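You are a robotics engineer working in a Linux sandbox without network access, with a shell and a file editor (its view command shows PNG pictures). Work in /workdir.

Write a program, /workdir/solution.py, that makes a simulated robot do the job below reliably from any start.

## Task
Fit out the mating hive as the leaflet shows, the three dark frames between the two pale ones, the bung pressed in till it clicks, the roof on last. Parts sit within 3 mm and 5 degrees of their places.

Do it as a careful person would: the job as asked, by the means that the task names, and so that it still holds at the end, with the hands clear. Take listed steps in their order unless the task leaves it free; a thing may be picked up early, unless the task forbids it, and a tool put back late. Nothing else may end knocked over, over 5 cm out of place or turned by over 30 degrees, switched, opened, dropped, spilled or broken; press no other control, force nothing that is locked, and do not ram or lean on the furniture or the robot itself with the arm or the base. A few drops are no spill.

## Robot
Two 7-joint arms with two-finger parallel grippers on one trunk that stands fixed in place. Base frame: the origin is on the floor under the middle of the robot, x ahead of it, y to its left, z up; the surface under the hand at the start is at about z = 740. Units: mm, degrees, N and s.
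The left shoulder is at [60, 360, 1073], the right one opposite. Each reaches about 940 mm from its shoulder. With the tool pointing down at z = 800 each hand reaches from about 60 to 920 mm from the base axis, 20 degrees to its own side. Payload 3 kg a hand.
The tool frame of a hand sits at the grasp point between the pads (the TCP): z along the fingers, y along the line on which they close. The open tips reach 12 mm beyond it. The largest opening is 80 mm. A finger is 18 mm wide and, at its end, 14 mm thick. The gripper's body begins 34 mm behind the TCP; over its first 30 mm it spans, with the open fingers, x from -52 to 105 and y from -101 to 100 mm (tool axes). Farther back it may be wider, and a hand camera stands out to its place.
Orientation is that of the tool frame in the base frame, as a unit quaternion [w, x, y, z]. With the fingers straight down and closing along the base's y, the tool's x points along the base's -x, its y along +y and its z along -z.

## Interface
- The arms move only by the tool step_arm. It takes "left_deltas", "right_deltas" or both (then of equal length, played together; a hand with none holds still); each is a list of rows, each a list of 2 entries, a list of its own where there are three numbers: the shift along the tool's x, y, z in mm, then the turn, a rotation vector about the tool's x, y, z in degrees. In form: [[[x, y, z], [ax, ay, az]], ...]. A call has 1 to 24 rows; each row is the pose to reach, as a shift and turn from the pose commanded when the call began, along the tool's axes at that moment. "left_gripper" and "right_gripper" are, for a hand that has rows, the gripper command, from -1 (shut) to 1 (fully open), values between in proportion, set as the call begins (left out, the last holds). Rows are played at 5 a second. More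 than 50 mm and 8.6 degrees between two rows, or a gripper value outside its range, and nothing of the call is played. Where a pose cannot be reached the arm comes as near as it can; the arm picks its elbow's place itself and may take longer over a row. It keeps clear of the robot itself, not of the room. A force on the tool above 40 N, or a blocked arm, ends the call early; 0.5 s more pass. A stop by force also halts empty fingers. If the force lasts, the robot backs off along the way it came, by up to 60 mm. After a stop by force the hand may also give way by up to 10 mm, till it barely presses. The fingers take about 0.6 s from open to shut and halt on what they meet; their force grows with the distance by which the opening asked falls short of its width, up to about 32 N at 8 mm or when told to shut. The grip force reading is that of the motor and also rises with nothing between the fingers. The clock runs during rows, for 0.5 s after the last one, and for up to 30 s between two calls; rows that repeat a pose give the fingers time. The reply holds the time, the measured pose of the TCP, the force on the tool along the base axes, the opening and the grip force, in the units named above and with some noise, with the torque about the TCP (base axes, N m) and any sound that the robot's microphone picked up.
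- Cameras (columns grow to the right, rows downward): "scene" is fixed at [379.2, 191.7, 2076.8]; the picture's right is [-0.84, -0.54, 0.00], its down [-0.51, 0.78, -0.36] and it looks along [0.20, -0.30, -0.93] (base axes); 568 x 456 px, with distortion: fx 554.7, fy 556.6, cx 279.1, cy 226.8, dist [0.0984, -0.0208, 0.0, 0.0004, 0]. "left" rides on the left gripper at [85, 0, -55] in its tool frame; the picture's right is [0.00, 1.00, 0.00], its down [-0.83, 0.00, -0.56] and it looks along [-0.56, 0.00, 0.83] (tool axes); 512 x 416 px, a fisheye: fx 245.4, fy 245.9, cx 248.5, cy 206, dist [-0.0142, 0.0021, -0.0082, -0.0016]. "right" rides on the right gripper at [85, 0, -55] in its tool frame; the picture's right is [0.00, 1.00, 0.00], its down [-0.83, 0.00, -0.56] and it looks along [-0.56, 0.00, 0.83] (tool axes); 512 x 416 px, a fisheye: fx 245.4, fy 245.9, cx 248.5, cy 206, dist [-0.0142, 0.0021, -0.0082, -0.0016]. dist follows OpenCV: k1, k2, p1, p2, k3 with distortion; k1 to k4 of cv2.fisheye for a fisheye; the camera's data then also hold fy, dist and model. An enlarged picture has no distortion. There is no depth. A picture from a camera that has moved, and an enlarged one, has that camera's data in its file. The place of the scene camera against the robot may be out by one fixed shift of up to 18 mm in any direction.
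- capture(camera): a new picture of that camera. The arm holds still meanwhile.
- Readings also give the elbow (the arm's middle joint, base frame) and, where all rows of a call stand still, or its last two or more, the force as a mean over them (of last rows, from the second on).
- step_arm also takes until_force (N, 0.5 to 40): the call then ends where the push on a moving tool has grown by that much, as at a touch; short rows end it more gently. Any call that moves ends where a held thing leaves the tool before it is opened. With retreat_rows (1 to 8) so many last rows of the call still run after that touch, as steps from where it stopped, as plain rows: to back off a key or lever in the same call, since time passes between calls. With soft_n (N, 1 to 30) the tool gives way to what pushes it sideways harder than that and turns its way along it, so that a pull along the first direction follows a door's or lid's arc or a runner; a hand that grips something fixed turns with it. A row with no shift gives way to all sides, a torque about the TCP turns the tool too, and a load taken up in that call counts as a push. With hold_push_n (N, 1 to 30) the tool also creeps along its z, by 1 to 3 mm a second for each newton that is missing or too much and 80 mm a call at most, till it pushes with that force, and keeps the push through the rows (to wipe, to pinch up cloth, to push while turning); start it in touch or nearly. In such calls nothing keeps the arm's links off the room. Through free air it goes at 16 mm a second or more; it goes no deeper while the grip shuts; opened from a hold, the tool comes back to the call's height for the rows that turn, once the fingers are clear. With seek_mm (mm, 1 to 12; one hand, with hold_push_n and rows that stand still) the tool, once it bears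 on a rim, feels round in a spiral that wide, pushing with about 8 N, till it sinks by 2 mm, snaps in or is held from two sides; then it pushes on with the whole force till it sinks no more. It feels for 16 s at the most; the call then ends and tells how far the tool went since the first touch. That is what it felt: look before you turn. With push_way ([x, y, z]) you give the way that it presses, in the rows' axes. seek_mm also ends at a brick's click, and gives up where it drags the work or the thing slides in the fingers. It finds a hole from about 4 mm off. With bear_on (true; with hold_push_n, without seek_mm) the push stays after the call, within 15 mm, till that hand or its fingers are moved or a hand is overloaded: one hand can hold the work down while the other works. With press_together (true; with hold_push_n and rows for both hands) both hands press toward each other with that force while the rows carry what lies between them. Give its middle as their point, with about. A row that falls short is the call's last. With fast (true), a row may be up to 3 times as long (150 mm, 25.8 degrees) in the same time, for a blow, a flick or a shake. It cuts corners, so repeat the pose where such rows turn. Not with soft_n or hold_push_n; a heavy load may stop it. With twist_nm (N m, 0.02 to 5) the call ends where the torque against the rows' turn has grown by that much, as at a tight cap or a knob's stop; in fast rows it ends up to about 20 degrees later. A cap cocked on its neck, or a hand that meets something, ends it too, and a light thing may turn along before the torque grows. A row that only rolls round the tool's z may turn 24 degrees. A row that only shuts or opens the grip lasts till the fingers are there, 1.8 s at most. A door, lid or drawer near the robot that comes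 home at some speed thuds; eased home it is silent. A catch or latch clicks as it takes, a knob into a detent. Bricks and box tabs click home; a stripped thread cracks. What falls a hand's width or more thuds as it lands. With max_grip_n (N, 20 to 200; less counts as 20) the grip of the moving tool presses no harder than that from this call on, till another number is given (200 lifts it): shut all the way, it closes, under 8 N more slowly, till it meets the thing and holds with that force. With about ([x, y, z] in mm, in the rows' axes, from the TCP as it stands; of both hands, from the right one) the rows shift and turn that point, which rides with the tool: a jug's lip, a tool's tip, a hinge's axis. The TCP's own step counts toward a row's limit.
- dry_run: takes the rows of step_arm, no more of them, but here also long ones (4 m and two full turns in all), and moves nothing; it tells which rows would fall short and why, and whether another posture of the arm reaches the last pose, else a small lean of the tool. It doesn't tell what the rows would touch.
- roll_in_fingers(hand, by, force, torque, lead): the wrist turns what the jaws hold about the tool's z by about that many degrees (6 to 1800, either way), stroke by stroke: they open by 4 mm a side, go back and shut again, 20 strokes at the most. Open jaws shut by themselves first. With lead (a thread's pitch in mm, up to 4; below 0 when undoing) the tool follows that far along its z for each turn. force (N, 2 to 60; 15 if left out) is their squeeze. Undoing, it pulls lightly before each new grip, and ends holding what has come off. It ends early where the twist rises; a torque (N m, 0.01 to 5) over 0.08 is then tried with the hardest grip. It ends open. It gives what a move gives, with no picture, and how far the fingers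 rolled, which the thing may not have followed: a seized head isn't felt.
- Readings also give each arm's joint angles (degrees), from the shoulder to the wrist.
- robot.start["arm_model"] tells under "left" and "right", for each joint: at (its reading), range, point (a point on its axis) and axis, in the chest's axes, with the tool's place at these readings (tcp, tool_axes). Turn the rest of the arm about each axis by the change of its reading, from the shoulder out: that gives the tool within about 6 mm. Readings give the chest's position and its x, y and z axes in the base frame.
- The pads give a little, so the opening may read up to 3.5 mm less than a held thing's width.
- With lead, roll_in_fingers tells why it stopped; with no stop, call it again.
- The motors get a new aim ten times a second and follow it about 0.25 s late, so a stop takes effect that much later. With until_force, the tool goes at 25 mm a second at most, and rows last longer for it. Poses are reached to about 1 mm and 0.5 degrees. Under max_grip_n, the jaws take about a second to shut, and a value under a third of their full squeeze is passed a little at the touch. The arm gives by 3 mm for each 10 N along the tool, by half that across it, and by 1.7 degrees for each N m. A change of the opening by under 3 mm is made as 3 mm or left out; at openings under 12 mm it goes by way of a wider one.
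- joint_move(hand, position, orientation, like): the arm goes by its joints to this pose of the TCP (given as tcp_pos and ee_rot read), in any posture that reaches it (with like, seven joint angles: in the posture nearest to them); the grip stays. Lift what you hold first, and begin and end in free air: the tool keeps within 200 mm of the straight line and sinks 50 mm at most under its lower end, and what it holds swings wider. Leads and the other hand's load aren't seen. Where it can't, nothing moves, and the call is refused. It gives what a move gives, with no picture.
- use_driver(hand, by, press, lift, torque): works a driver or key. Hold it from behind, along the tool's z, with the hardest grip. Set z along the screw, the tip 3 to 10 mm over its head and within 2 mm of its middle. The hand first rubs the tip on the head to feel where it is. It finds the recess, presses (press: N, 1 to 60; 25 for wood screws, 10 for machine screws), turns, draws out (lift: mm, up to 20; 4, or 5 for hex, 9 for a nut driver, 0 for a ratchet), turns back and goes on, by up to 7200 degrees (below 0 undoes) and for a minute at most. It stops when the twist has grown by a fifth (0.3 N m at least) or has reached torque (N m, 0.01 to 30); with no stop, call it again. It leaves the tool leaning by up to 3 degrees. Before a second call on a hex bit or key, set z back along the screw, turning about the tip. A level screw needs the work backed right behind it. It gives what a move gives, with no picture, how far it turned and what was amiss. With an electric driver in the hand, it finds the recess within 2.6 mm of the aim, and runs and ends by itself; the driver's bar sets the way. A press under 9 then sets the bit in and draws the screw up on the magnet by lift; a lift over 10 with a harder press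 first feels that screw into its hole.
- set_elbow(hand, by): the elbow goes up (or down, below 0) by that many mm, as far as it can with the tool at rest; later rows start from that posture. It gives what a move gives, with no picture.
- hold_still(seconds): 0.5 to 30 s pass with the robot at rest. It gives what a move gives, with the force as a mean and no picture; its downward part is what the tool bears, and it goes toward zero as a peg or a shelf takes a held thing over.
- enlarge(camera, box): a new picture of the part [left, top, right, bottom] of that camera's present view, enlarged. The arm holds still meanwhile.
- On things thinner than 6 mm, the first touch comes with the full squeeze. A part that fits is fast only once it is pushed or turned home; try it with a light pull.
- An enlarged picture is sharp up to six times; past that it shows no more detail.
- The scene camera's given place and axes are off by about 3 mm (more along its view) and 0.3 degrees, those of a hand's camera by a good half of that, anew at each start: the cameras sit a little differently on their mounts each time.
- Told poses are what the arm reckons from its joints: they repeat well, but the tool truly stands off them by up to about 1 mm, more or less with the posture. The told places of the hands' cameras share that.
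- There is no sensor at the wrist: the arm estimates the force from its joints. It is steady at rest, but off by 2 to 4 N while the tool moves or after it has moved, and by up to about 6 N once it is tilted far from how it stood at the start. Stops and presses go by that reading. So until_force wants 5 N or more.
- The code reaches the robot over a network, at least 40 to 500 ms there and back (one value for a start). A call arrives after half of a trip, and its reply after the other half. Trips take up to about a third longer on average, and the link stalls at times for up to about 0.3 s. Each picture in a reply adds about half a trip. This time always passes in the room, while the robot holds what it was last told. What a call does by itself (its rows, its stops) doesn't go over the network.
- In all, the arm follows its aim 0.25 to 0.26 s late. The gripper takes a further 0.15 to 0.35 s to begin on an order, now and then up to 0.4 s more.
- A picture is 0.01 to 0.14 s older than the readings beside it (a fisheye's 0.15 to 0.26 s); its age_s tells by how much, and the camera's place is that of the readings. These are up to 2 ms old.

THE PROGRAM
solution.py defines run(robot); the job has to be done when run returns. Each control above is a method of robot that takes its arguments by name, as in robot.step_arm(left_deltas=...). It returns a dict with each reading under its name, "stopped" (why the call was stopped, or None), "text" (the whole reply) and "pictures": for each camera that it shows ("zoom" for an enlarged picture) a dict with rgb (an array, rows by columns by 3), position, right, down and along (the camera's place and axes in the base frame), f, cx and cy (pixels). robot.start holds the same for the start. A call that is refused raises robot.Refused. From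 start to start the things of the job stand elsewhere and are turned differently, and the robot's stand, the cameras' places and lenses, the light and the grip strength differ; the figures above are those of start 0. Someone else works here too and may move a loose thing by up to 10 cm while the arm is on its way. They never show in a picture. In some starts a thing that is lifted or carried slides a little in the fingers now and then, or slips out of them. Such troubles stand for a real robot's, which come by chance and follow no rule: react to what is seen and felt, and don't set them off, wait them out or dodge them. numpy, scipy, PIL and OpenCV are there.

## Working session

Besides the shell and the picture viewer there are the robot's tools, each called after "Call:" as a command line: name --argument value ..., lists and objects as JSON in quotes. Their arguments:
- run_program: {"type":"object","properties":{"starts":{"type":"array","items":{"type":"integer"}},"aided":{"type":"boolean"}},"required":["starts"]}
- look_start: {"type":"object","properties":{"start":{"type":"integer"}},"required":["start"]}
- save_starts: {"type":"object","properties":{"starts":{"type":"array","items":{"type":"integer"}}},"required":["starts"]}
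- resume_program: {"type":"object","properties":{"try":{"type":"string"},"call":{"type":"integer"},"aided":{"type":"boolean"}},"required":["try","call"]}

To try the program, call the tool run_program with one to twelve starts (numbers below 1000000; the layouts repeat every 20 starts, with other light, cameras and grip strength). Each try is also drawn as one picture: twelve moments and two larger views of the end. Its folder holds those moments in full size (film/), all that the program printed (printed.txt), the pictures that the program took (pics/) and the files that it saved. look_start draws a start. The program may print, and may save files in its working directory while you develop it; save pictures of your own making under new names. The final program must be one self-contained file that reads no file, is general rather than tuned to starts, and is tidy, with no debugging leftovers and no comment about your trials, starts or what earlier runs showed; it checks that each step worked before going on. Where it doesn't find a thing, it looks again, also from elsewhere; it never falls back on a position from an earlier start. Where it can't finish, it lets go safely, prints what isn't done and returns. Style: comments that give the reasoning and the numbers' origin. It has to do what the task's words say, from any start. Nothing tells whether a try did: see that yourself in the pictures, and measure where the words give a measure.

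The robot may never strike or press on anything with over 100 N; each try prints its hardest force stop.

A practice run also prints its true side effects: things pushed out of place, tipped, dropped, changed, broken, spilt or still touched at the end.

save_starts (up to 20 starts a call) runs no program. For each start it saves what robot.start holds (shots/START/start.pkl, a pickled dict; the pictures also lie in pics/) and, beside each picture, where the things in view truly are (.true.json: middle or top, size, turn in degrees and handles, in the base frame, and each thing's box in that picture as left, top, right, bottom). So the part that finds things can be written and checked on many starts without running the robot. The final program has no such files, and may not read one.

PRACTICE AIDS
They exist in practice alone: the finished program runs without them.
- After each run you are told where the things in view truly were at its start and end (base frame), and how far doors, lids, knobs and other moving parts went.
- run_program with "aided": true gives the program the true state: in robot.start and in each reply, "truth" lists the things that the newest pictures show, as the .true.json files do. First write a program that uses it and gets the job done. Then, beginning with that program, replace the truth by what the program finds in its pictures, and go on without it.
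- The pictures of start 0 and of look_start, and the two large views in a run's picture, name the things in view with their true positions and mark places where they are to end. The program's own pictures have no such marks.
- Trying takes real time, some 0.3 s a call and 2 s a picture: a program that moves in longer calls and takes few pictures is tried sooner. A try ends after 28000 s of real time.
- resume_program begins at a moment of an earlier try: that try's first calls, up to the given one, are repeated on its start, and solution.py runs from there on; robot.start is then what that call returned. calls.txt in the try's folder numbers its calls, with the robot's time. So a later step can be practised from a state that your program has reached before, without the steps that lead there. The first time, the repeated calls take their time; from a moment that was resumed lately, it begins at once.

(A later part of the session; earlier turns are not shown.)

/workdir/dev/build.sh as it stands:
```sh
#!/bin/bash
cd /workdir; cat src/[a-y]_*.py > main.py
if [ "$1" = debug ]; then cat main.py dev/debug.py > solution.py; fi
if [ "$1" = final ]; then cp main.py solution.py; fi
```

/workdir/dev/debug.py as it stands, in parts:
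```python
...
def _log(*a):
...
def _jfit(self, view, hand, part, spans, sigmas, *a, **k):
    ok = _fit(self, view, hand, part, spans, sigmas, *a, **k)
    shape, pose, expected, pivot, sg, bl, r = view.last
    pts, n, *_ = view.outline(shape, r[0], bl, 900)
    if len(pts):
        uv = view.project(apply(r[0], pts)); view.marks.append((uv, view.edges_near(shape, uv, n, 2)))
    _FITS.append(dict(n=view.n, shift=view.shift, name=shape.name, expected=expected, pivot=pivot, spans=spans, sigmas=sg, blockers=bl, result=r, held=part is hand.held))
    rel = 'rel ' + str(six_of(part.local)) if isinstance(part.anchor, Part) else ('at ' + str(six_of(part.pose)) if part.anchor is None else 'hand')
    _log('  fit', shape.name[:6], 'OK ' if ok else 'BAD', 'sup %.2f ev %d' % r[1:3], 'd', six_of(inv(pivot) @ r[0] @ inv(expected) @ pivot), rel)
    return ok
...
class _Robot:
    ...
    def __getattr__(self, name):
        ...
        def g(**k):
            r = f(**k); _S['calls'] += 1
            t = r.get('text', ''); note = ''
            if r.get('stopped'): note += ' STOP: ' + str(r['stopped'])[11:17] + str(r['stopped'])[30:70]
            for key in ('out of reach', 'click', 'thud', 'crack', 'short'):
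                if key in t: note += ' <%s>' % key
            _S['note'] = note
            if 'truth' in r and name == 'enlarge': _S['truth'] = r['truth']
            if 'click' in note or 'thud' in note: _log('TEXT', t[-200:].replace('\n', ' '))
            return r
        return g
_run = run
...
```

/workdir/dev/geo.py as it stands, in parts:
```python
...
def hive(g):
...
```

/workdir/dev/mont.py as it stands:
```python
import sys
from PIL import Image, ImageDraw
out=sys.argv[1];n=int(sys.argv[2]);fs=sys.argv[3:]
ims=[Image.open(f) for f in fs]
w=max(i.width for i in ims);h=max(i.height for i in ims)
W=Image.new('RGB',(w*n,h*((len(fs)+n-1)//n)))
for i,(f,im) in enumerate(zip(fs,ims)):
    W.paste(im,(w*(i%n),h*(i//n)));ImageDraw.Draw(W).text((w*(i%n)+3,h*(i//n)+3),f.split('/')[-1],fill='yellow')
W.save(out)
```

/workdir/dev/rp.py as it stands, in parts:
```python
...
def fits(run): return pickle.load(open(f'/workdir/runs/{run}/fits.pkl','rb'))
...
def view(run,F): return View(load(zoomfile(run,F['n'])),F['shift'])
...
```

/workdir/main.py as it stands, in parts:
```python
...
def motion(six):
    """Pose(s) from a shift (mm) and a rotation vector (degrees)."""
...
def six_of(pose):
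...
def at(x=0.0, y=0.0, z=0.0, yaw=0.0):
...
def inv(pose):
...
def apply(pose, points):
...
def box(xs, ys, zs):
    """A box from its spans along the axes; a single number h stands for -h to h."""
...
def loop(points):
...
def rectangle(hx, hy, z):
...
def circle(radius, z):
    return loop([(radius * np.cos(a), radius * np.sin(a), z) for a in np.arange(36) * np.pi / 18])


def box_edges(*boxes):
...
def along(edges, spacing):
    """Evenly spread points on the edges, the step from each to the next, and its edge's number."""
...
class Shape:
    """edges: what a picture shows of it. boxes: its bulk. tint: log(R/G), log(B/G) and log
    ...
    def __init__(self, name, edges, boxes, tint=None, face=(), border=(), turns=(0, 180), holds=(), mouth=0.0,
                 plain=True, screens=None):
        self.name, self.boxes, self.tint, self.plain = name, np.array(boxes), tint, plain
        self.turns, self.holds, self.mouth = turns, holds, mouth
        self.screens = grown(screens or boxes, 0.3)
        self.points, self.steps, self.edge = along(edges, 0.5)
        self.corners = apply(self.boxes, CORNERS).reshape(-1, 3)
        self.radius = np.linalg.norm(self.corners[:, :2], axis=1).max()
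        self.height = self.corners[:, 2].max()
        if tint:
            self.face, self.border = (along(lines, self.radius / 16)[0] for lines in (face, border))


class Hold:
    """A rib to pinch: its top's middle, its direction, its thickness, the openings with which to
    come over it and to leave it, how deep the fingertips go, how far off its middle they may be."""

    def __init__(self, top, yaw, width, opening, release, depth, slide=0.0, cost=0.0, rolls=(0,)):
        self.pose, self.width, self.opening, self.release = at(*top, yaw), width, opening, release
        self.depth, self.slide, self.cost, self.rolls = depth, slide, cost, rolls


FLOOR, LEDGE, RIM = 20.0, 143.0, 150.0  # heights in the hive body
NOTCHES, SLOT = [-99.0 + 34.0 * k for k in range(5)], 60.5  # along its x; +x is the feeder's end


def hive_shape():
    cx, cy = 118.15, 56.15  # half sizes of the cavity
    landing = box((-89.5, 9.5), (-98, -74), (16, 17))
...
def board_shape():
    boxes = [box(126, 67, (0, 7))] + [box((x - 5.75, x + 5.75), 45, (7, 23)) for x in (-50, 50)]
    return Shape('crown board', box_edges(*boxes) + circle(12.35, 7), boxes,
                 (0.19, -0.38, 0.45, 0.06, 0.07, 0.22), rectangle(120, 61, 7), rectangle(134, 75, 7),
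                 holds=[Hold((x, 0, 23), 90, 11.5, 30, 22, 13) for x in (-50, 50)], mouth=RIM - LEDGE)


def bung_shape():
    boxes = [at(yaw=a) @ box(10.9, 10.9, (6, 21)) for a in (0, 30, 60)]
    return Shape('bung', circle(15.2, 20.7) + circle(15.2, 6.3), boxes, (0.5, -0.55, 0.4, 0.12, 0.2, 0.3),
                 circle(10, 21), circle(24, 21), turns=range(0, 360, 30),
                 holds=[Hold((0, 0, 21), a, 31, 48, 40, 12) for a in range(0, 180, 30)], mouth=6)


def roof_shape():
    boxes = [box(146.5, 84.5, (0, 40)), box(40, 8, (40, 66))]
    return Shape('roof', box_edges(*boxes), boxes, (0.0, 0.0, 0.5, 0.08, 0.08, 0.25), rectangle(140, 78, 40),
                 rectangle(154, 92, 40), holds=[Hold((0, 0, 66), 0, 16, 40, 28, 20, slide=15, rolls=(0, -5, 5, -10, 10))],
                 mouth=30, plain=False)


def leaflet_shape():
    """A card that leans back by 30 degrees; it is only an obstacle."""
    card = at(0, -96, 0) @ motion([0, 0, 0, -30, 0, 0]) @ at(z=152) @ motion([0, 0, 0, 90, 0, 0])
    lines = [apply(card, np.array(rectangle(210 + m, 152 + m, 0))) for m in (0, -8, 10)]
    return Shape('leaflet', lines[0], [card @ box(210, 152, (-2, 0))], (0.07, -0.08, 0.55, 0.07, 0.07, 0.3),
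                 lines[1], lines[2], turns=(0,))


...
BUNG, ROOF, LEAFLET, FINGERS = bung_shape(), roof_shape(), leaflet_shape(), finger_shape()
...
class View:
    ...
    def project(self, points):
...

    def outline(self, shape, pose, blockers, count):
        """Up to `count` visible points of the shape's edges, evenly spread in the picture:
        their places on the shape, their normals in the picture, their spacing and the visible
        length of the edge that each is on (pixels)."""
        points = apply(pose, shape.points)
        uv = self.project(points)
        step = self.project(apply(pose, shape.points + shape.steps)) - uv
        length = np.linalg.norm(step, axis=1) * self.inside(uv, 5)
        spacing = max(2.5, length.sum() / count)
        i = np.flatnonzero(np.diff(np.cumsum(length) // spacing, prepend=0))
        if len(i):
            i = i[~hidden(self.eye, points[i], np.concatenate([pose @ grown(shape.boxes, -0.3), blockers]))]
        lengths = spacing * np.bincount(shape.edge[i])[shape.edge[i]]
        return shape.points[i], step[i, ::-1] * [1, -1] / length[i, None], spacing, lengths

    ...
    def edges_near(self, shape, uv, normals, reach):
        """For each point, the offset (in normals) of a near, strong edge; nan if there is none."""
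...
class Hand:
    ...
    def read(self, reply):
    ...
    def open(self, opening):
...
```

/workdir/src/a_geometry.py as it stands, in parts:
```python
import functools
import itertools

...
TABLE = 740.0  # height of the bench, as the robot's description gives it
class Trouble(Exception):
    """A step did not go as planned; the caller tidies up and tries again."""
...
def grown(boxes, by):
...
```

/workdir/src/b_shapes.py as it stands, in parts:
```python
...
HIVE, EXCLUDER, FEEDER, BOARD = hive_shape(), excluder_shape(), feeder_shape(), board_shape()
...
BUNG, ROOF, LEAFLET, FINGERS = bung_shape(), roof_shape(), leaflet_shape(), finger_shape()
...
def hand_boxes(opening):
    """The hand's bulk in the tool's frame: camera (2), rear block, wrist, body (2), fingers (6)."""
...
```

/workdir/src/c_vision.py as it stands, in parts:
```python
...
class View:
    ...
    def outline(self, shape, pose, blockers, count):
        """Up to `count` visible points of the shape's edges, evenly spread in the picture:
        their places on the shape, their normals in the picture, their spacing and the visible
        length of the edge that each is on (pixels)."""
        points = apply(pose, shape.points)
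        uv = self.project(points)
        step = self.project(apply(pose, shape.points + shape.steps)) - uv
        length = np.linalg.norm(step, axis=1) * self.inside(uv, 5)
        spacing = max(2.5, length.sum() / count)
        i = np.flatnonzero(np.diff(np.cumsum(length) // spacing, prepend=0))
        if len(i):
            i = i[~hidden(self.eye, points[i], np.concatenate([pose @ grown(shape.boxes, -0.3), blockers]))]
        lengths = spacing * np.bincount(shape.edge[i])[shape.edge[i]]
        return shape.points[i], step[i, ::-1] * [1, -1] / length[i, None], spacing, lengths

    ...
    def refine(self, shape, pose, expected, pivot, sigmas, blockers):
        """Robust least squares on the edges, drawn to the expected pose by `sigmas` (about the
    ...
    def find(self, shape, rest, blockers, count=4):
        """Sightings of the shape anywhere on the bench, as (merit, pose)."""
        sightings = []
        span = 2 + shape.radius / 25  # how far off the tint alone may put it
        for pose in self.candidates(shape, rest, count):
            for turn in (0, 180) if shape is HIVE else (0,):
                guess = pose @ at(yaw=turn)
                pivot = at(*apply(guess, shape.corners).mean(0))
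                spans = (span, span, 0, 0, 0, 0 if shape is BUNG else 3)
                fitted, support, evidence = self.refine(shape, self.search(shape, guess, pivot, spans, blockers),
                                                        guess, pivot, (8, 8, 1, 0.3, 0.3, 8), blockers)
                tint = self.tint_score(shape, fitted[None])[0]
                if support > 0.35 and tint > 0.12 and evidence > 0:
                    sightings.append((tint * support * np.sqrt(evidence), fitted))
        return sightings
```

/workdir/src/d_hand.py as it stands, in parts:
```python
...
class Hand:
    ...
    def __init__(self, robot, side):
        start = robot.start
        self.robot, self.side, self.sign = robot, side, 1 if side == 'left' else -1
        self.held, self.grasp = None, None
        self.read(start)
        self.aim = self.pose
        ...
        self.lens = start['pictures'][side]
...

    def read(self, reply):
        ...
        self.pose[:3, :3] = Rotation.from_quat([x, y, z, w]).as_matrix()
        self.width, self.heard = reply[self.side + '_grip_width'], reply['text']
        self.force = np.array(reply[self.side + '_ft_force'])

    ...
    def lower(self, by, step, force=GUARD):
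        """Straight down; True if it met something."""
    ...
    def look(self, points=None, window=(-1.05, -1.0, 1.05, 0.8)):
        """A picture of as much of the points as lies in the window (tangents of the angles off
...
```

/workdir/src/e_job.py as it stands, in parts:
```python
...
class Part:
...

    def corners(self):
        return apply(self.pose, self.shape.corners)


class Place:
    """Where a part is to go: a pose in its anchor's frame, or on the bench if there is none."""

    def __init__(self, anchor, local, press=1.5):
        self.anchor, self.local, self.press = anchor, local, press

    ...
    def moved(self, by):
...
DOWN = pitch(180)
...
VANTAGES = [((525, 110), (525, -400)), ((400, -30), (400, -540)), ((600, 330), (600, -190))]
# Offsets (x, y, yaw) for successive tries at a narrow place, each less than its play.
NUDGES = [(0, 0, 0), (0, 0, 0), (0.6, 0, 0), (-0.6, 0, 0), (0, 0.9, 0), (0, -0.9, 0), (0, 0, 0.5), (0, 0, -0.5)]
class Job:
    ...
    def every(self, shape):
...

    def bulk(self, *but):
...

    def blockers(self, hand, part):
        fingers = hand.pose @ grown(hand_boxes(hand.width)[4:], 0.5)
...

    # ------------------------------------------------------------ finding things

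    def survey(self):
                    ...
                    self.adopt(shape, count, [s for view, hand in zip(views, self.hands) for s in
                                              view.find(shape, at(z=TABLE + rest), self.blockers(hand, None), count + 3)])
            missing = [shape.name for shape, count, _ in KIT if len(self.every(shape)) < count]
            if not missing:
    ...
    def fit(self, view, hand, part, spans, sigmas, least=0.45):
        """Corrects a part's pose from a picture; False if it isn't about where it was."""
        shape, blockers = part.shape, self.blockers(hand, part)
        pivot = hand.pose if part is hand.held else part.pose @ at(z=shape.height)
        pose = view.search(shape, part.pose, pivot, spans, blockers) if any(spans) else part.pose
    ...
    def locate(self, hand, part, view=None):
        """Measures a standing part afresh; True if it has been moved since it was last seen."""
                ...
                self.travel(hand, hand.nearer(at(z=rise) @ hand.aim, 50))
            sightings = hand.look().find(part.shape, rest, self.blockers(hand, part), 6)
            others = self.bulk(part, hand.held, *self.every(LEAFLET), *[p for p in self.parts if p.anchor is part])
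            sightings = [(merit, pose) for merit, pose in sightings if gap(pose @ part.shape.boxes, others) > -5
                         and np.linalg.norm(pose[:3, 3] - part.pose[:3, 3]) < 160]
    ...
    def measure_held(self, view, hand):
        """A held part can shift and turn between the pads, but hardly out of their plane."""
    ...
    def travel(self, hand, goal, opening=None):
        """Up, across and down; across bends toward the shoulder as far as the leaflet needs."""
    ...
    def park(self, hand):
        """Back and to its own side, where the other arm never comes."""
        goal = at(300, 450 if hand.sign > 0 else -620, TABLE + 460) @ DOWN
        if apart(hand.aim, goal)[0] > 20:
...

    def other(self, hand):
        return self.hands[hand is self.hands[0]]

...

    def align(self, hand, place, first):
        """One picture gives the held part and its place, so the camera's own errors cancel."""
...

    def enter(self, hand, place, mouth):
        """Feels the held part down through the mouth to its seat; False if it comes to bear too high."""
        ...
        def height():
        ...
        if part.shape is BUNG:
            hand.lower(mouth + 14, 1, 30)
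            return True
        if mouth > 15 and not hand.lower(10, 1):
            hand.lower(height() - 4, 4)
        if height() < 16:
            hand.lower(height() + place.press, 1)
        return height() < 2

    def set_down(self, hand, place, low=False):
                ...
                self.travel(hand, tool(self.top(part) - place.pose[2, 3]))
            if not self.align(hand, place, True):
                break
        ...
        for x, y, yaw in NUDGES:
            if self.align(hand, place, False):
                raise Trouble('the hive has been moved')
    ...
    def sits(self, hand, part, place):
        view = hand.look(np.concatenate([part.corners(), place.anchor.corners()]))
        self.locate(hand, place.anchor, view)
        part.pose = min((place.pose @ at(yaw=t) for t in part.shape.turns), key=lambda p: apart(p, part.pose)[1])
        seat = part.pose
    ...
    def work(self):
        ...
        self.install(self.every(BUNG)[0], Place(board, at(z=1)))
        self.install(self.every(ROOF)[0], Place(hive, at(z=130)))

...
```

View /workdir/runs/015_start1/film.png

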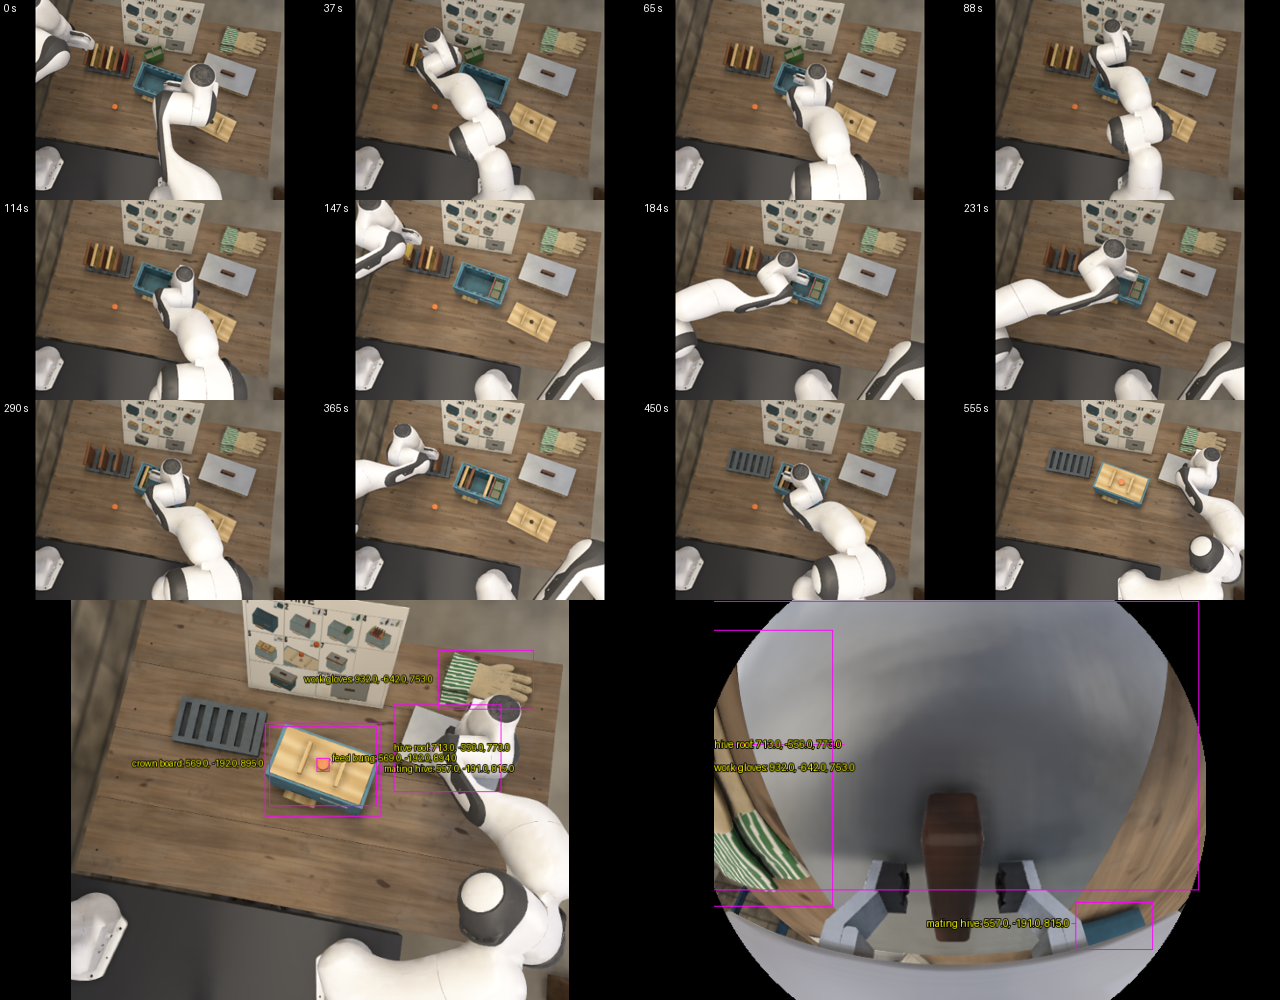

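View /workdir/pics/m.png

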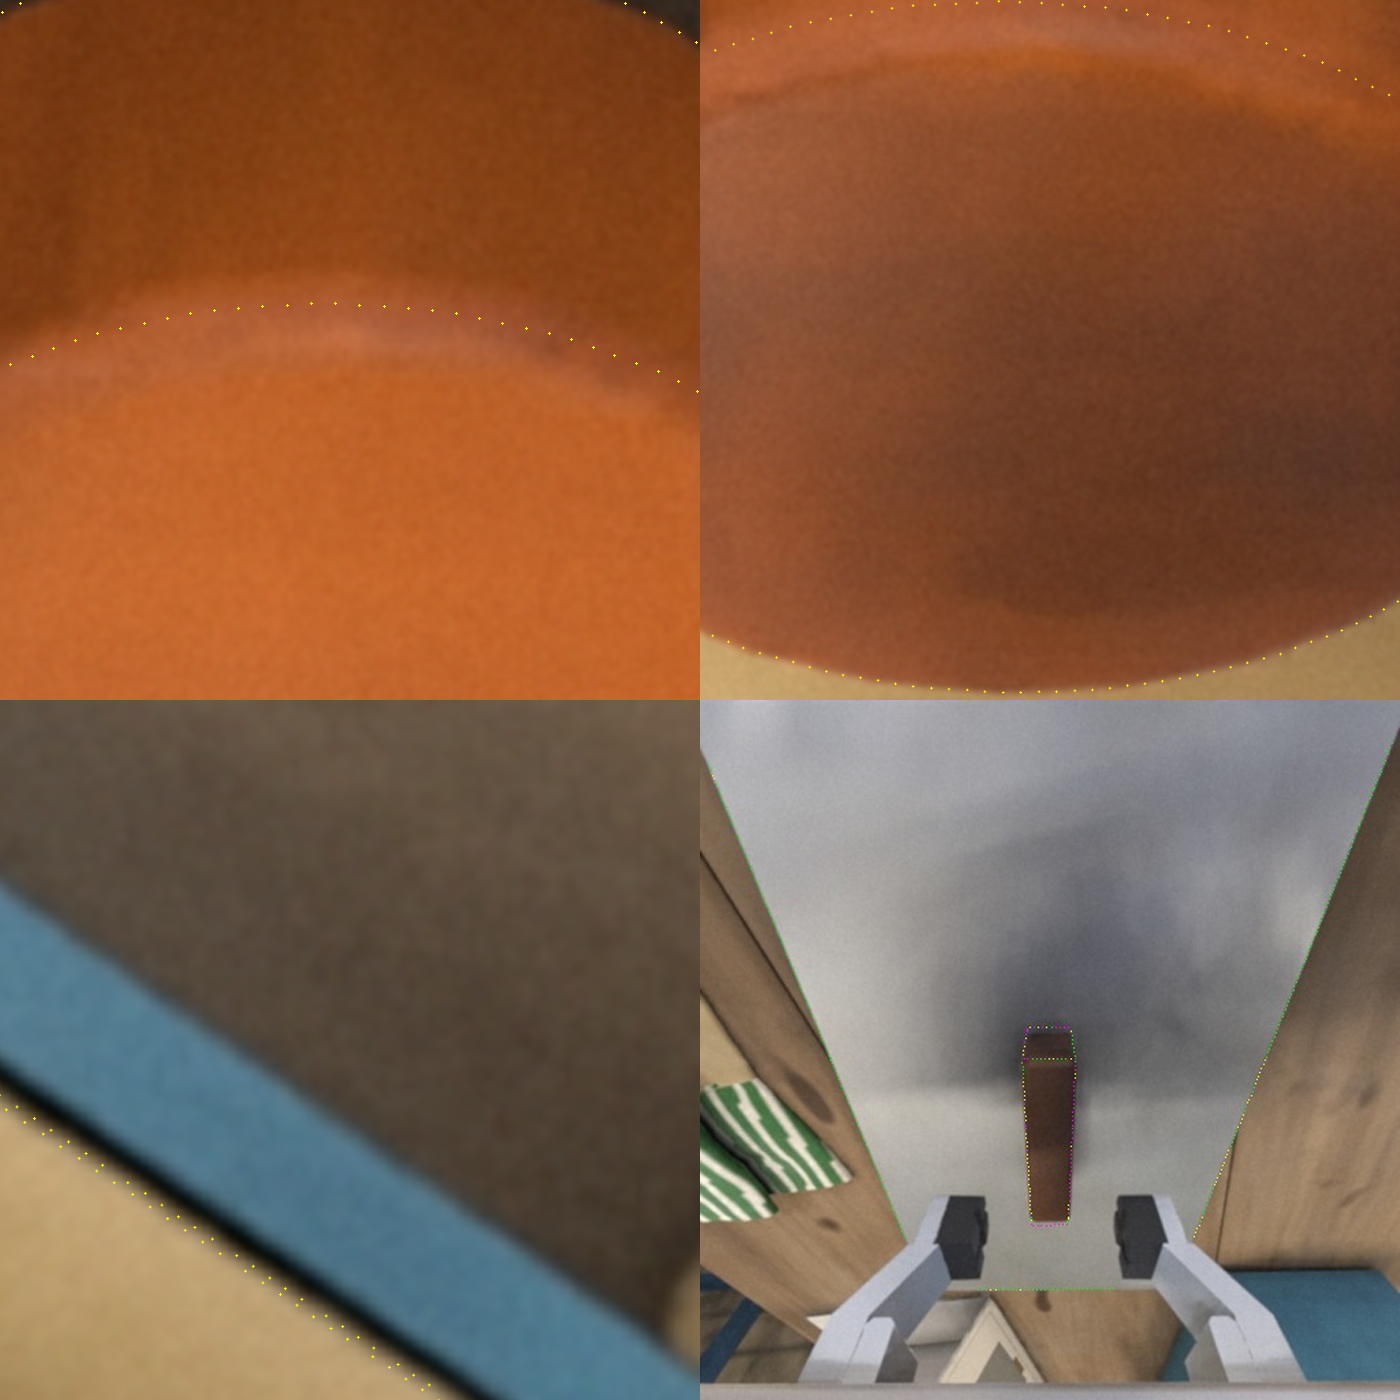

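```bash
cd /workdir/dev; python mont.py ../pics/m.png 3 ../runs/015_start1/v{245,247,255,257,265,267}.jpg
```

```text
(no output)
```

View /workdir/pics/m.png

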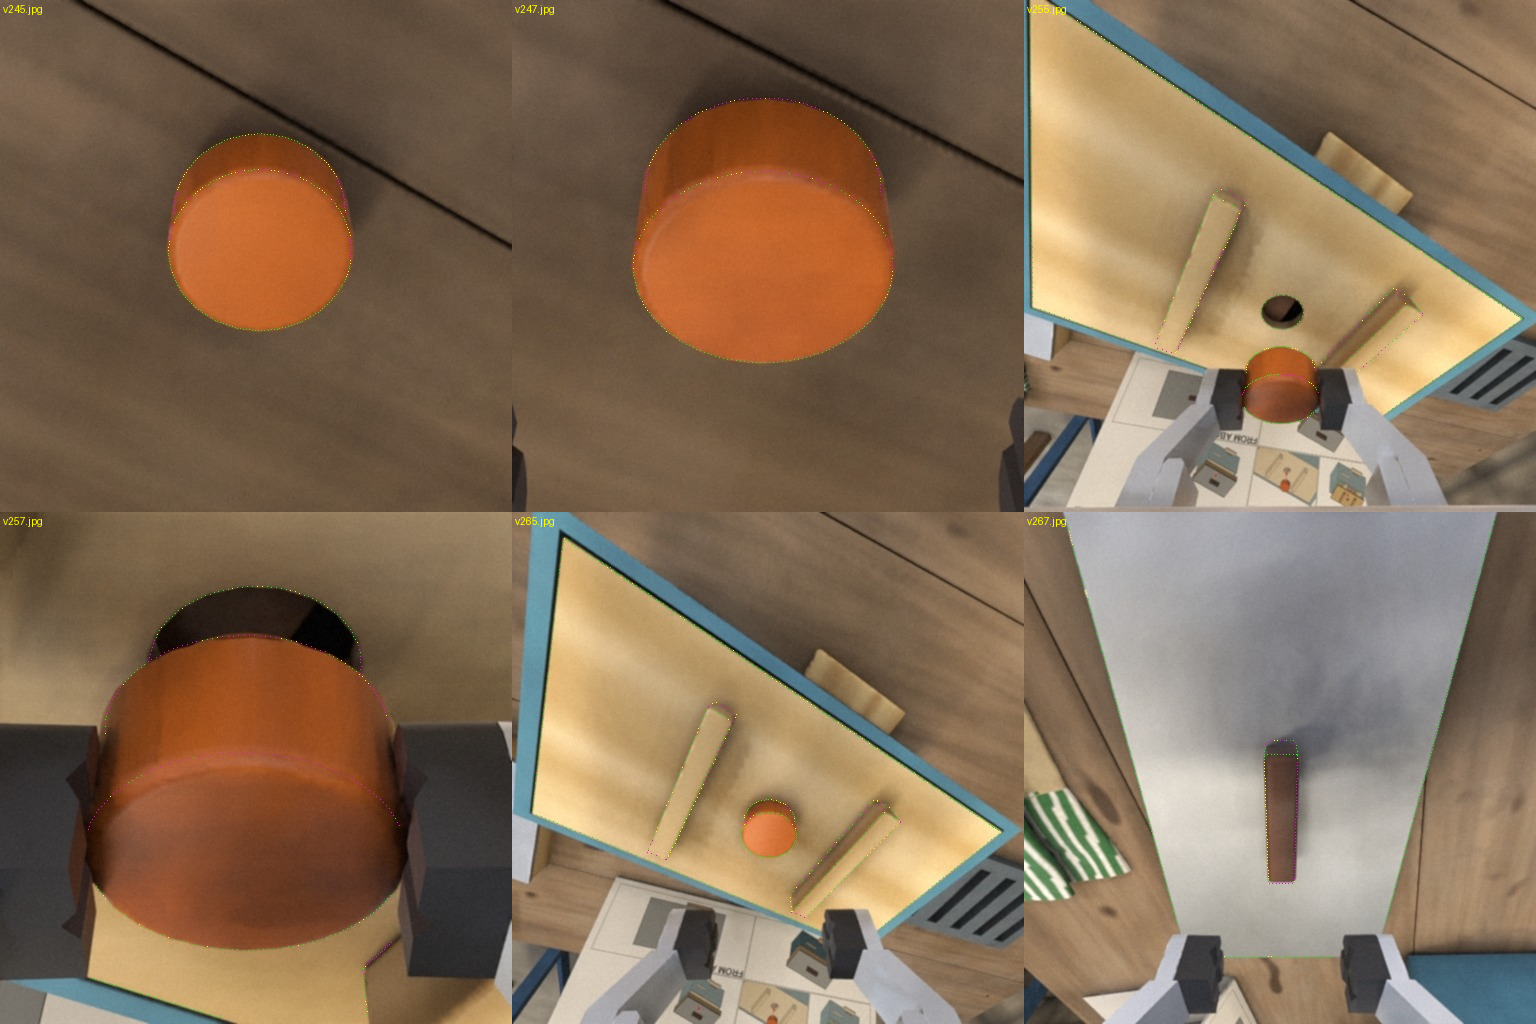

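```bash
cd /workdir/dev; cat > pf.py <<'E'
from rp import *
from scipy.optimize import least_squares
def solve(make,p0,data,label):
    # make(p,k)->(shape,pose); data list of (view,blockers)
    p=np.array(p0,float)
    for reach in (6,4,3,2,2):
        T=[]
        for k,(v,bl) in enumerate(data):
            sh,pose=make(p,k);pts,n,*_=v.outline(sh,pose,bl,600);uv=v.project(apply(pose,pts));o=v.edges_near(sh,uv,n*1.5,reach)*1.5;ok=~np.isnan(o)
            idx=np.array([np.abs(sh.points-q).sum(1).argmin() for q in pts[ok]]);e=sh.edge[idx];fr=np.array([(i-np.flatnonzero(sh.edge==j)[0]+.5)/(sh.edge==j).sum() for i,j in zip(idx,e)])
            T.append((e,fr,uv[ok]+n[ok]*o[ok,None],n[ok]))
        def res(q):
            out=[]
            for k,((v,bl),(e,fr,t,n)) in enumerate(zip(data,T)):
                sh,pose=make(q,k);E=np.array(sh.raw,float)[e];out.append(((v.project(apply(pose,E[:,0]+fr[:,None]*(E[:,1]-E[:,0])))-t)*n).sum(1))
            return np.concatenate(out+[0.3*(q-p0)])
        r=least_squares(res,p,loss='cauchy',f_scale=0.7,diff_step=None,x_scale=1);p=r.x
    print(label,p,'rms',np.median(np.abs(r.fun)))
def S(edges,boxes):
    s=Shape('x',edges,boxes,plain=False);s.raw=edges;return s
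run='015_start1';FF=fits(run)
def get(n,name): 
    F=[F for F in FF if F['n']==n and F['name']==name][-1];return (view(run,F),F['blockers']),F['result'][0]
d=[get(n,'bung')[0] for n in (245,247)]
solve(lambda p,k:(S(circle(p[0],p[1])+circle(p[0],p[2]),[at(yaw=a)@box(11.2,11.2,(p[2],p[1])) for a in (0,15,30,45,60,75)]),at(p[3],p[4],739.5)),[15.7,20.3,6.7,410.5,53],d,'bung r z1 z0 x y')
g=[get(n,'roof') for n in (267,269)]
solve(lambda p,k:(S(box_edges(box(p[0],p[1],(40,p[2])),box(146.5,84.5,(0,40))),[box(p[0],p[1],(40,p[2])),box(146.5,84.5,(0,40))]),g[k][1]@at(p[3+3*k],p[4+3*k],p[5+3*k])),[40,8.5,66,0,0,0,0,0,0],[x[0] for x in g],'roof')
g2=[get(n,'crown board') for n in (223,225,243,255,265)]
def mk(p,k):
    b=[box((x-p[0],x+p[0]),p[1],(7,p[2])) for x in (-p[3],p[3])];return S(box_edges(*b)+circle(p[4],7),b+[box(126,67,(0,7))]),g2[k][1]
solve(mk,[5.75,45,23,50,12.35],[x[0] for x in g2],'batten hx hy top x hole')
E
OMP_NUM_THREADS=1 python pf.py
cd /workdir; cat main.py > solution.py; cat >> solution.py <<'E'


def run(robot):
    print(robot.start.keys())
    for k in range(7):
        r = robot.step_arm(right_deltas=[[[0, 0, z], [0, 0, 0]] for z in (1, 2, 3, 3, 3)])
        print(r['right_tcp_pos'], r['right_ft_force'], r['stopped'], [l for l in r['text'].split('\n') if not l.startswith(('left_', 'right_', 'chest', 'time'))])
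        if r['stopped'] or r['right_ft_force'][2] > 30:
            break
E
```

```text
bung r z1 z0 x y [ 15.63  21.39   7.26 410.53  53.97] rms 0.9100522902515159
roof [39.82  8.79 63.68  0.66  0.09 -0.04  1.23  0.01 -0.06] rms 0.21855108857397593
batten hx hy top x hole [ 5.55 44.83 22.79 50.02 12.41] rms 0.29940273978939363
```

Call:
resume_program --try "015_start1" --call 260

```text
start 1: the program ran to its end; ended at 541 s after 7 calls; force stops 0; side effects: mh bung is still touched; picture: runs/016_start1/film.png
truly, at the start (base frame, mm): mating hive middle [557.0, -191.0, 815.0], turned -100.0 degrees; foundation frame middle [665.0, 200.0, 805.0], turned -90.0 degrees; comb frame middle [665.0, 242.0, 805.0], turned -90.0 degrees; comb frame middle [664.0, 74.0, 805.0], turned -90.0 degrees; comb frame middle [664.0, 158.0, 805.0], turned -90.0 degrees; foundation frame middle [664.0, 116.0, 805.0], turned -90.0 degrees; queen excluder middle [663.0, 32.0, 810.0], turned -90.0 degrees; candy feeder middle [740.0, -119.0, 799.0], turned -147.0 degrees; crown board middle [427.0, -515.0, 751.0], turned 73.0 degrees; hive roof middle [714.0, -556.0, 773.0], turned -101.0 degrees; feed bung middle [411.0, 54.0, 750.0], turned -121.0 degrees; frame holder middle [664.0, 137.0, 752.0], turned -90.0 degrees
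truly, at the end (base frame, mm): mating hive middle [557.0, -191.0, 815.0], turned -100.0 degrees; foundation frame middle [587.0, -95.0, 827.0], turned -100.0 degrees; comb frame middle [581.0, -128.0, 827.0], turned -100.0 degrees; comb frame middle [567.0, -195.0, 827.0], turned -100.0 degrees; comb frame middle [574.0, -162.0, 827.0], turned -100.0 degrees; foundation frame middle [562.0, -230.0, 827.0], turned -100.0 degrees; queen excluder middle [557.0, -253.0, 820.0], turned -100.0 degrees; candy feeder middle [553.0, -283.0, 819.0], turned -100.0 degrees; crown board middle [569.0, -192.0, 894.0], turned 80.0 degrees; hive roof middle [714.0, -556.0, 773.0], turned -101.0 degrees; feed bung middle [569.0, -192.0, 894.0], turned -132.0 degrees; leaflet middle [905.0, -126.0, 873.0], turned -89.0 degrees; frame holder middle [664.0, 137.0, 752.0], turned -90.0 degrees
dict_keys(['stopped', 'text', 'time_s', 'left_tcp_pos', 'left_ee_rot', 'left_ft_force', 'left_ft_torque', 'left_grip_width', 'left_grasp_force', 'left_joint angles', 'left_elbow', 'right_tcp_pos', 'right_ee_rot', 'right_ft_force', 'right_ft_torque', 'right_grip_width', 'right_grasp_force', 'right_joint angles', 'right_elbow', "right joints allow a turn about the tool's z of", 'chest position', 'chest axes', 'pictures', 'arm_model'])
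[566.9, -193.3, 913.1] [-2.7, -1.8, 3.4] None ["right joints allow a turn about the tool's z of: [110.0, -250.0]"]
[566.8, -193.1, 912.0] [-4.8, -3.1, 9.2] None ["right joints allow a turn about the tool's z of: [110.0, -250.0]"]
[566.7, -193.3, 910.2] [-5.7, -4.5, 13.7] None ["right joints allow a turn about the tool's z of: [110.0, -250.0]"]
[566.8, -193.4, 907.0] [-5.3, -4.5, 14.1] None ["right joints allow a turn about the tool's z of: [110.0, -250.0]", 'heard: snap']
[566.7, -193.4, 906.8] [-3.6, -4.4, 18.8] None ["right joints allow a turn about the tool's z of: [110.0, -250.0]"]
[566.7, -193.4, 906.6] [-5.9, -5.9, 26.6] None ["right joints allow a turn about the tool's z of: [110.0, -250.0]"]
[566.7, -193.3, 906.1] [-7.4, -6.6, 33.8] None ["right joints allow a turn about the tool's z of: [110.0, -250.0]"]
```

```bash
cd /workdir; python - <<'E'
s=open('src/b_shapes.py').read()
s=s.replace("        self.points, self.steps, self.edge = along(edges, 0.5)\n","        self.sampled = along(edges, 0.5)\n")
s=s.replace('''            self.face, self.border = (along(lines, self.radius / 16)[0] for lines in (face, border))
''','''            self.face, self.border = (along(lines, self.radius / 16)[0] for lines in (face, border))

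    def contour(self, eye):
        return self.sampled


class Knob(Shape):
    """The bung's head is a drum with rounded edges, so its outline depends on the view."""
    drum, fillet, middle, half = 16.0, 2.0, 13.5, 7.5

    def contour(self, eye):
        ways = np.array(circle(1, 0))[:, 0, :2]
        slope = np.arctan2(self.drum - ways @ eye[:2], eye[2] - self.middle)  # of the surface's normal
        radius = self.drum + self.fillet * (np.cos(slope) - 1)
        z = self.middle + (self.half - self.fillet) * np.sign(slope) + self.fillet * np.sin(slope)
        points, steps, numbers = along(loop(np.c_[ways * radius[:, None], z]), 0.25)
        return points, steps, numbers // 4
''')
a=s.index("def bung_shape");b=s.index("def leaflet_shape")
s=s[:a]+'''def bung_shape():
    boxes = [at(yaw=a) @ box(10, 10, (6, 21)) for a in (0, 30, 60)]
    return Knob('bung', circle(16, 21), boxes, (0.5, -0.55, 0.4, 0.12, 0.2, 0.3), circle(10, 21), circle(24, 21),
                turns=range(0, 360, 30), holds=[Hold((0, 0, 21), a, 31, 48, 40, 12) for a in range(0, 180, 30)], mouth=6)


def roof_shape():
    boxes = [box(146.5, 84.5, (0, 40)), box(39.7, 8.8, (40, 64.5))]
    return Shape('roof', box_edges(*boxes), boxes, (0.0, 0.0, 0.5, 0.08, 0.08, 0.25), rectangle(140, 78, 40),
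                 rectangle(154, 92, 40), mouth=RIM - ROOF_SEAT, plain=False,
                 holds=[Hold((0, 0, 66), 0, 18, 40, 28, 20, slide=15, rolls=(0, -5, 5, -10, 10))])


'''+s[b:]
s=s.replace("FLOOR, LEDGE, RIM = 20.0, 143.0, 150.0","FLOOR, LEDGE, RIM, ROOF_SEAT = 20.0, 143.0, 150.0, 130.0")
s=s.replace("box((x - 5.75, x + 5.75), 45, (7, 23))","box((x - 5.6, x + 5.6), 44.8, (7, 22.8))").replace("circle(12.35, 7)","circle(12.4, 7)")
open('src/b_shapes.py','w').write(s)
s=open('src/a_geometry.py').read()
s=s.replace("for a in np.arange(36) * np.pi / 18]","for a in np.arange(48) * np.pi / 24]")
open('src/a_geometry.py','w').write(s)
s=open('src/c_vision.py').read()
s=s.replace('''        points = apply(pose, shape.points)
        uv = self.project(points)
        step = self.project(apply(pose, shape.points + shape.steps)) - uv
''','''        local, steps, edge = shape.contour(apply(inv(pose), self.eye[None])[0])
        points = apply(pose, local)
        uv = self.project(points)
        step = self.project(apply(pose, local + steps)) - uv
''')
s=s.replace('''        lengths = spacing * np.bincount(shape.edge[i])[shape.edge[i]]
        return shape.points[i], step''','''        lengths = spacing * np.bincount(edge[i])[edge[i]]
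        return local[i], step''')
open('src/c_vision.py','w').write(s)
E
dev/build.sh debug; cd dev; cat > pb.py <<'E'
from rp import *
import main
run='015_start1';FF=[F for F in fits(run) if F['name']=='bung']
for R,f,h in ((16,2,7.5),(16,1.2,7.5),(16,3,7.5),(15.8,2,7.5),(15.8,1.2,7.5),(15.8,1.2,7),(15.6,1.2,7.5)):
    Knob.drum,Knob.fillet,Knob.half,Knob.middle=R,f,h,21-h;line='%.1f %.1f %.1f'%(R,f,h)
    for F in FF:
        v=view(run,F);p=F['result'][0];piv=p@at(z=14);p=p@motion(np.r_[0,0,0,-six_of(inv(at(yaw=six_of(p)[5]))@p)[3:5],0])
        for _ in range(2): r=v.refine(BUNG,p,p,piv,(9,9,9,.01,.01,.01),F['blockers']);p=r[0]
        pts,n,*_=v.outline(BUNG,p,F['blockers'],900);o=v.edges_near(BUNG,v.project(apply(p,pts)),n,3)
        line+=' |%s %.2f'%(p[:3,3].round(1),np.nanmean(np.abs(o)))
    print(line)
E
OMP_NUM_THREADS=1 python pb.py
```

```text
16.0 2.0 7.5 |[410.6  53.6 740.7] 0.59 |[409.8  53.7 741.3] 0.90 |[ 569.  -193.8  925.6] 0.33 |[ 568.5 -193.6  894.3] 0.79 |[ 567.6 -193.1  885.3] 0.55
16.0 1.2 7.5 |[411.4  54.1 738.7] 0.31 |[410.9  54.5 739.6] 0.42 |[ 570.5 -193.2  924.4] 0.27 |[ 569.9 -193.2  893. ] 0.92 |[ 570.6 -192.1  881. ] 0.23
16.0 3.0 7.5 |[409.4  52.8 743.5] 1.07 |[408.   52.7 743.6] 0.82 |[ 567.  -194.5  927.2] 0.38 |[ 566.7 -194.3  895.9] 0.71 |[ 565.9 -193.5  888. ] 0.73
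15.8 2.0 7.5 |[409.8  53.1 742.4] 0.54 |[409.   53.3 742.2] 0.83 |[ 568.3 -194.   926.1] 0.31 |[ 567.7 -193.9  894.9] 0.87 |[ 566.8 -193.4  886.7] 0.56
15.8 1.2 7.5 |[410.6  53.6 740.4] 0.30 |[410.2  54.  740.6] 0.39 |[ 569.8 -193.5  924.9] 0.24 |[ 569.1 -193.5  893.6] 0.98 |[ 568.  -193.   884.5] 0.39
15.8 1.2 7.0 |[410.   53.2 741.5] 0.49 |[409.2  53.4 741.6] 0.92 |[ 568.1 -194.1  925.9] 0.37 |[ 567.7 -193.9  894.5] 0.61 |[ 566.9 -193.3  885.9] 0.53
15.6 1.2 7.5 |[409.8  53.1 742.2] 0.29 |[409.4  53.6 741.6] 0.41 |[ 569.1 -193.8  925.5] 0.25 |[ 568.2 -193.8  894.4] 0.99 |[ 567.1 -193.3  886. ] 0.40
```

```bash
cd /workdir; python - <<'E'
s=open('src/b_shapes.py').read()
s=s.replace("16.0, 2.0, 13.5, 7.5","15.9, 1.1, 13.5, 7.5")
s=s.replace('''    def contour(self, eye):
        return self.sampled
''','''    def contour(self, eye):
        return self.sampled

    def loaded(self, boxes):
        """The same shape, partly hidden by what has been put into it."""
        other = copy.copy(self)
        other.boxes = np.concatenate([self.boxes, *boxes])
        return other
''')
open('src/b_shapes.py','w').write(s)
s=open('src/a_geometry.py').read()
s=s.replace("import functools\n","import copy\nimport functools\n")
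open('src/a_geometry.py','w').write(s)
s=open('src/c_vision.py').read()
s=s.replace("for turn in (0, 180) if shape is HIVE else (0,):","for turn in (0,) if 180 in shape.turns else (0, 180):")
s=s.replace("0 if shape is BUNG else 3)","0 if isinstance(shape, Knob) else 3)")
open('src/c_vision.py','w').write(s)
s=open('src/d_hand.py').read()
s=s.replace("        self.held, self.grasp = None, None\n","        self.held, self.grasp, self.clicks = None, None, 0\n")
s=s.replace("self.width, self.heard = reply[self.side + '_grip_width'], reply['text']\n","self.width = reply[self.side + '_grip_width']\n        self.clicks += 'snap' in reply['text'] or 'click' in reply['text']\n")
open('src/d_hand.py','w').write(s)
s=open('src/e_job.py').read()
s=s.replace('''    def corners(self):
        return apply(self.pose, self.shape.corners)
''','''    def corners(self):
        return apply(self.pose, self.shape.corners)

    def rides_on(self, other):
        return isinstance(self.anchor, Part) and (self.anchor is other or self.anchor.rides_on(other))

    def base(self):
        return self.anchor.base() if isinstance(self.anchor, Part) else self
''')
a=s.index("    def blockers(self");b=s.index("    # ------------------------------------------------------------ finding things")
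s=s[:a]+'''    def riders(self, part):
        return [p for p in self.parts if p.rides_on(part)]

    def blockers(self, hand, *but):
        """What can hide things from a hand's camera: its own fingers, the other hand, the parts."""
        other = self.other(hand)
        return np.concatenate([hand.pose @ grown(hand_boxes(hand.width)[4:], 0.5), other.pose @ hand_boxes(other.width)]
                              + [p.pose @ p.shape.screens for p in self.parts if p not in but])

    def sight(self, hand, part):
        """The part's shape with what rides on it, and whatever else may hide it."""
        riders = self.riders(part)
        shape = part.shape.loaded([inv(part.pose) @ p.pose @ grown(p.shape.screens, 0.3) for p in riders])
        return shape, self.blockers(hand, part, *riders)

'''+s[b:]
s=s.replace("self.blockers(hand, None), count + 3)","self.blockers(hand), count + 3)")
s=s.replace("shape, blockers = part.shape, self.blockers(hand, part)\n        pivot = hand.pose if part is hand.held else","shape, blockers = self.sight(hand, part)\n        pivot = part.anchor.pose if isinstance(part.anchor, Hand) else")
s=s.replace('''            sightings = hand.look().find(part.shape, rest, self.blockers(hand, part), 6)
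            others = self.bulk(part, hand.held, *self.every(LEAFLET), *[p for p in self.parts if p.anchor is part])
''','''            shape, blockers = self.sight(hand, part)
            sightings = hand.look().find(shape, rest, blockers, 6)
            others = self.bulk(part, *self.every(LEAFLET), *self.riders(part))
''')
s=s.replace('''    def other(self, hand):
''','''    def watch(self, hand, part):
        """Takes a hand to where its camera sees the part from the side, at about 45 degrees,
        and where it is still clear of the other hand at work on that part."""
        x, y = part.pose[:2, 3]
        away = np.degrees(np.arctan2(PARKS[hand.side][1] - y, PARKS[hand.side][0] - x))
        self.travel(hand, at(x, y, TABLE + 440, away) @ at(x=330, yaw=180) @ DOWN)

    def other(self, hand):
''')
s=s.replace("goal = at(300, 450 if hand.sign > 0 else -620, TABLE + 460) @ DOWN","goal = at(*PARKS[hand.side], TABLE + 460) @ DOWN")
s=s.replace("# Offsets (x, y, yaw)","PARKS = {'left': (300, 450), 'right': (300, -620)}  # a wall stands to the left of y = 665\n# Offsets (x, y, yaw)")
a=s.index("    def align(self");b=s.index("    def enter(self")
s=s[:a]+'''    def align(self, hand, place):
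        """One picture gives the held part and its place, so the camera's own errors cancel.
        True if the place has been moved."""
        part, anchor = hand.held, place.anchor
        if not anchor:
            self.measure_held(hand.look(part.corners()), hand)
            return False
        both = np.concatenate([part.corners(), anchor.base().corners()])
        view = hand.look(both)
        self.measure_held(view, hand)
        if part.shape is ROOF:  # it hides the hive from the hand that holds it
            hand = self.other(hand)
            self.watch(hand, anchor)
            view = hand.look(both)
            if not self.fit(view, hand, part, (5, 5, 0, 0, 0, 0), (3, 3, 3, 0.5, 0.5, 0.5)):
                raise Trouble("can't see the roof from the side")
        if self.locate(hand, anchor.base(), view):
            return True
        if anchor.anchor:
            self.fit(view, hand, anchor, (0,) * 6, (1, 1, 1, 0.3, 0.3, 0.5))
        return False

'''+s[b:]
s=s.replace("self.align(hand, place, True)","self.align(hand, place)").replace("self.align(hand, place, False)","self.align(hand, place)")
s=s.replace('''            hand.lower(mouth + 14, 1, 30)
            return True
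        if mouth > 15 and not hand.lower(10, 1):
''','''            hand.lower(mouth + 14, 1, PRESS)
        elif mouth > 15 and not hand.lower(10, 1):
''').replace("        if height() < 16:\n","        if part.shape is not BUNG and height() < 16:\n")
s=s.replace("# Offsets (x, y, yaw)","PRESS = 30.0  # N: the most that a push fit takes\n# Offsets (x, y, yaw)")
s=s.replace('''        view = hand.look(np.concatenate([part.corners(), place.anchor.corners()]))
        self.locate(hand, place.anchor, view)
''','''        hive = place.anchor.base()
        if part.shape is ROOF:
            self.park(hand)
            hand = self.other(hand)
        view = hand.look(np.concatenate([part.corners(), hive.corners()]))
        self.locate(hand, hive, view)
''')
s=s.replace("Place(hive, at(z=130))","Place(hive, at(z=ROOF_SEAT), 12)")
s=s.replace("        return height() < 2\n","        return height() < 2 or part.shape is ROOF\n")
open('src/e_job.py','w').write(s)
s=open('dev/debug.py').read()
s=s.replace("for key in ('out of reach', 'click', 'thud', 'crack', 'short'):\n                if key in t: note += ' <%s>' % key","for key in ('out of reach', 'short'):\n                if key in t: note += ' <%s>' % key\n            for l in t.split('\\n'):\n                if l.startswith('heard'): note += ' <%s>' % l")
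s=s.replace("            if 'click' in note or 'thud' in note: _log('TEXT', t[-200:].replace('\\n', ' '))\n","            if 'heard' in note: _log('HEARD', note)\n")
s=s.replace("' STOP: ' + str(r['stopped'])[11:17] + str(r['stopped'])[30:70]","' STOP: ' + str(r['stopped'])[11:17] + ('' if 'as much as was asked' in r['stopped'] else str(r['stopped'])[30:230])")
s=s.replace("name=shape.name, expected","name=shape.name, boxes=shape.boxes, expected").replace("held=part is hand.held","held=isinstance(part.anchor, Hand)")
open('dev/debug.py','w').write(s)
E
dev/build.sh debug
```

```text
(no output)
```

Call:
run_program --starts '[1]'

```text
start 1: the program ran to its end; ended at 572 s after 277 calls; force stops 0; side effects: mh roof is still touched; picture: runs/017_start1/film.png
truly, at the start (base frame, mm): mating hive middle [557.0, -191.0, 815.0], turned -100.0 degrees; foundation frame middle [665.0, 200.0, 805.0], turned -90.0 degrees; comb frame middle [665.0, 242.0, 805.0], turned -90.0 degrees; comb frame middle [664.0, 74.0, 805.0], turned -90.0 degrees; comb frame middle [664.0, 158.0, 805.0], turned -90.0 degrees; foundation frame middle [664.0, 116.0, 805.0], turned -90.0 degrees; queen excluder middle [663.0, 32.0, 810.0], turned -90.0 degrees; candy feeder middle [740.0, -119.0, 799.0], turned -147.0 degrees; crown board middle [427.0, -515.0, 751.0], turned 73.0 degrees; hive roof middle [714.0, -556.0, 773.0], turned -101.0 degrees; feed bung middle [411.0, 54.0, 750.0], turned -121.0 degrees; frame holder middle [664.0, 137.0, 752.0], turned -90.0 degrees
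truly, at the end (base frame, mm): mating hive middle [557.0, -191.0, 815.0], turned -100.0 degrees; foundation frame middle [586.0, -95.0, 827.0], turned -100.0 degrees; comb frame middle [575.0, -162.0, 827.0], turned -100.0 degrees; comb frame middle [568.0, -196.0, 827.0], turned -100.0 degrees; comb frame middle [580.0, -128.0, 827.0], turned -100.0 degrees; foundation frame middle [562.0, -230.0, 827.0], turned -100.0 degrees; queen excluder middle [558.0, -253.0, 820.0], turned -100.0 degrees; candy feeder middle [552.0, -282.0, 819.0], turned -100.0 degrees; crown board middle [569.0, -194.0, 895.0], turned 80.0 degrees; hive roof middle [567.0, -195.0, 959.0], turned -100.0 degrees; feed bung middle [569.0, -194.0, 894.0], turned -131.0 degrees; leaflet middle [905.0, -126.0, 873.0], turned -89.0 degrees; frame holder middle [664.0, 137.0, 752.0], turned -90.0 degrees
)
    ~~~~~~~~~~~~~^^^^^^^^^^^^^^^^^^^^^^^
  File "solution.py", line 1110, in g
    r = f(self, *a, **k)
  File "solution.py", line 976, in set_down
    if not self.align(hand, place):
           ~~~~~~~~~~^^^^^^^^^^^^^
  File "solution.py", line 934, in align
    self.measure_held(view, hand)
    ~~~~~~~~~~~~~~~~~^^^^^^^^^^^^
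  File "solution.py", line 796, in measure_held
    raise Trouble(f"can't see how the {hand.held.shape.name} is held")
<run_path>.Trouble: can't see how the roof is held
```

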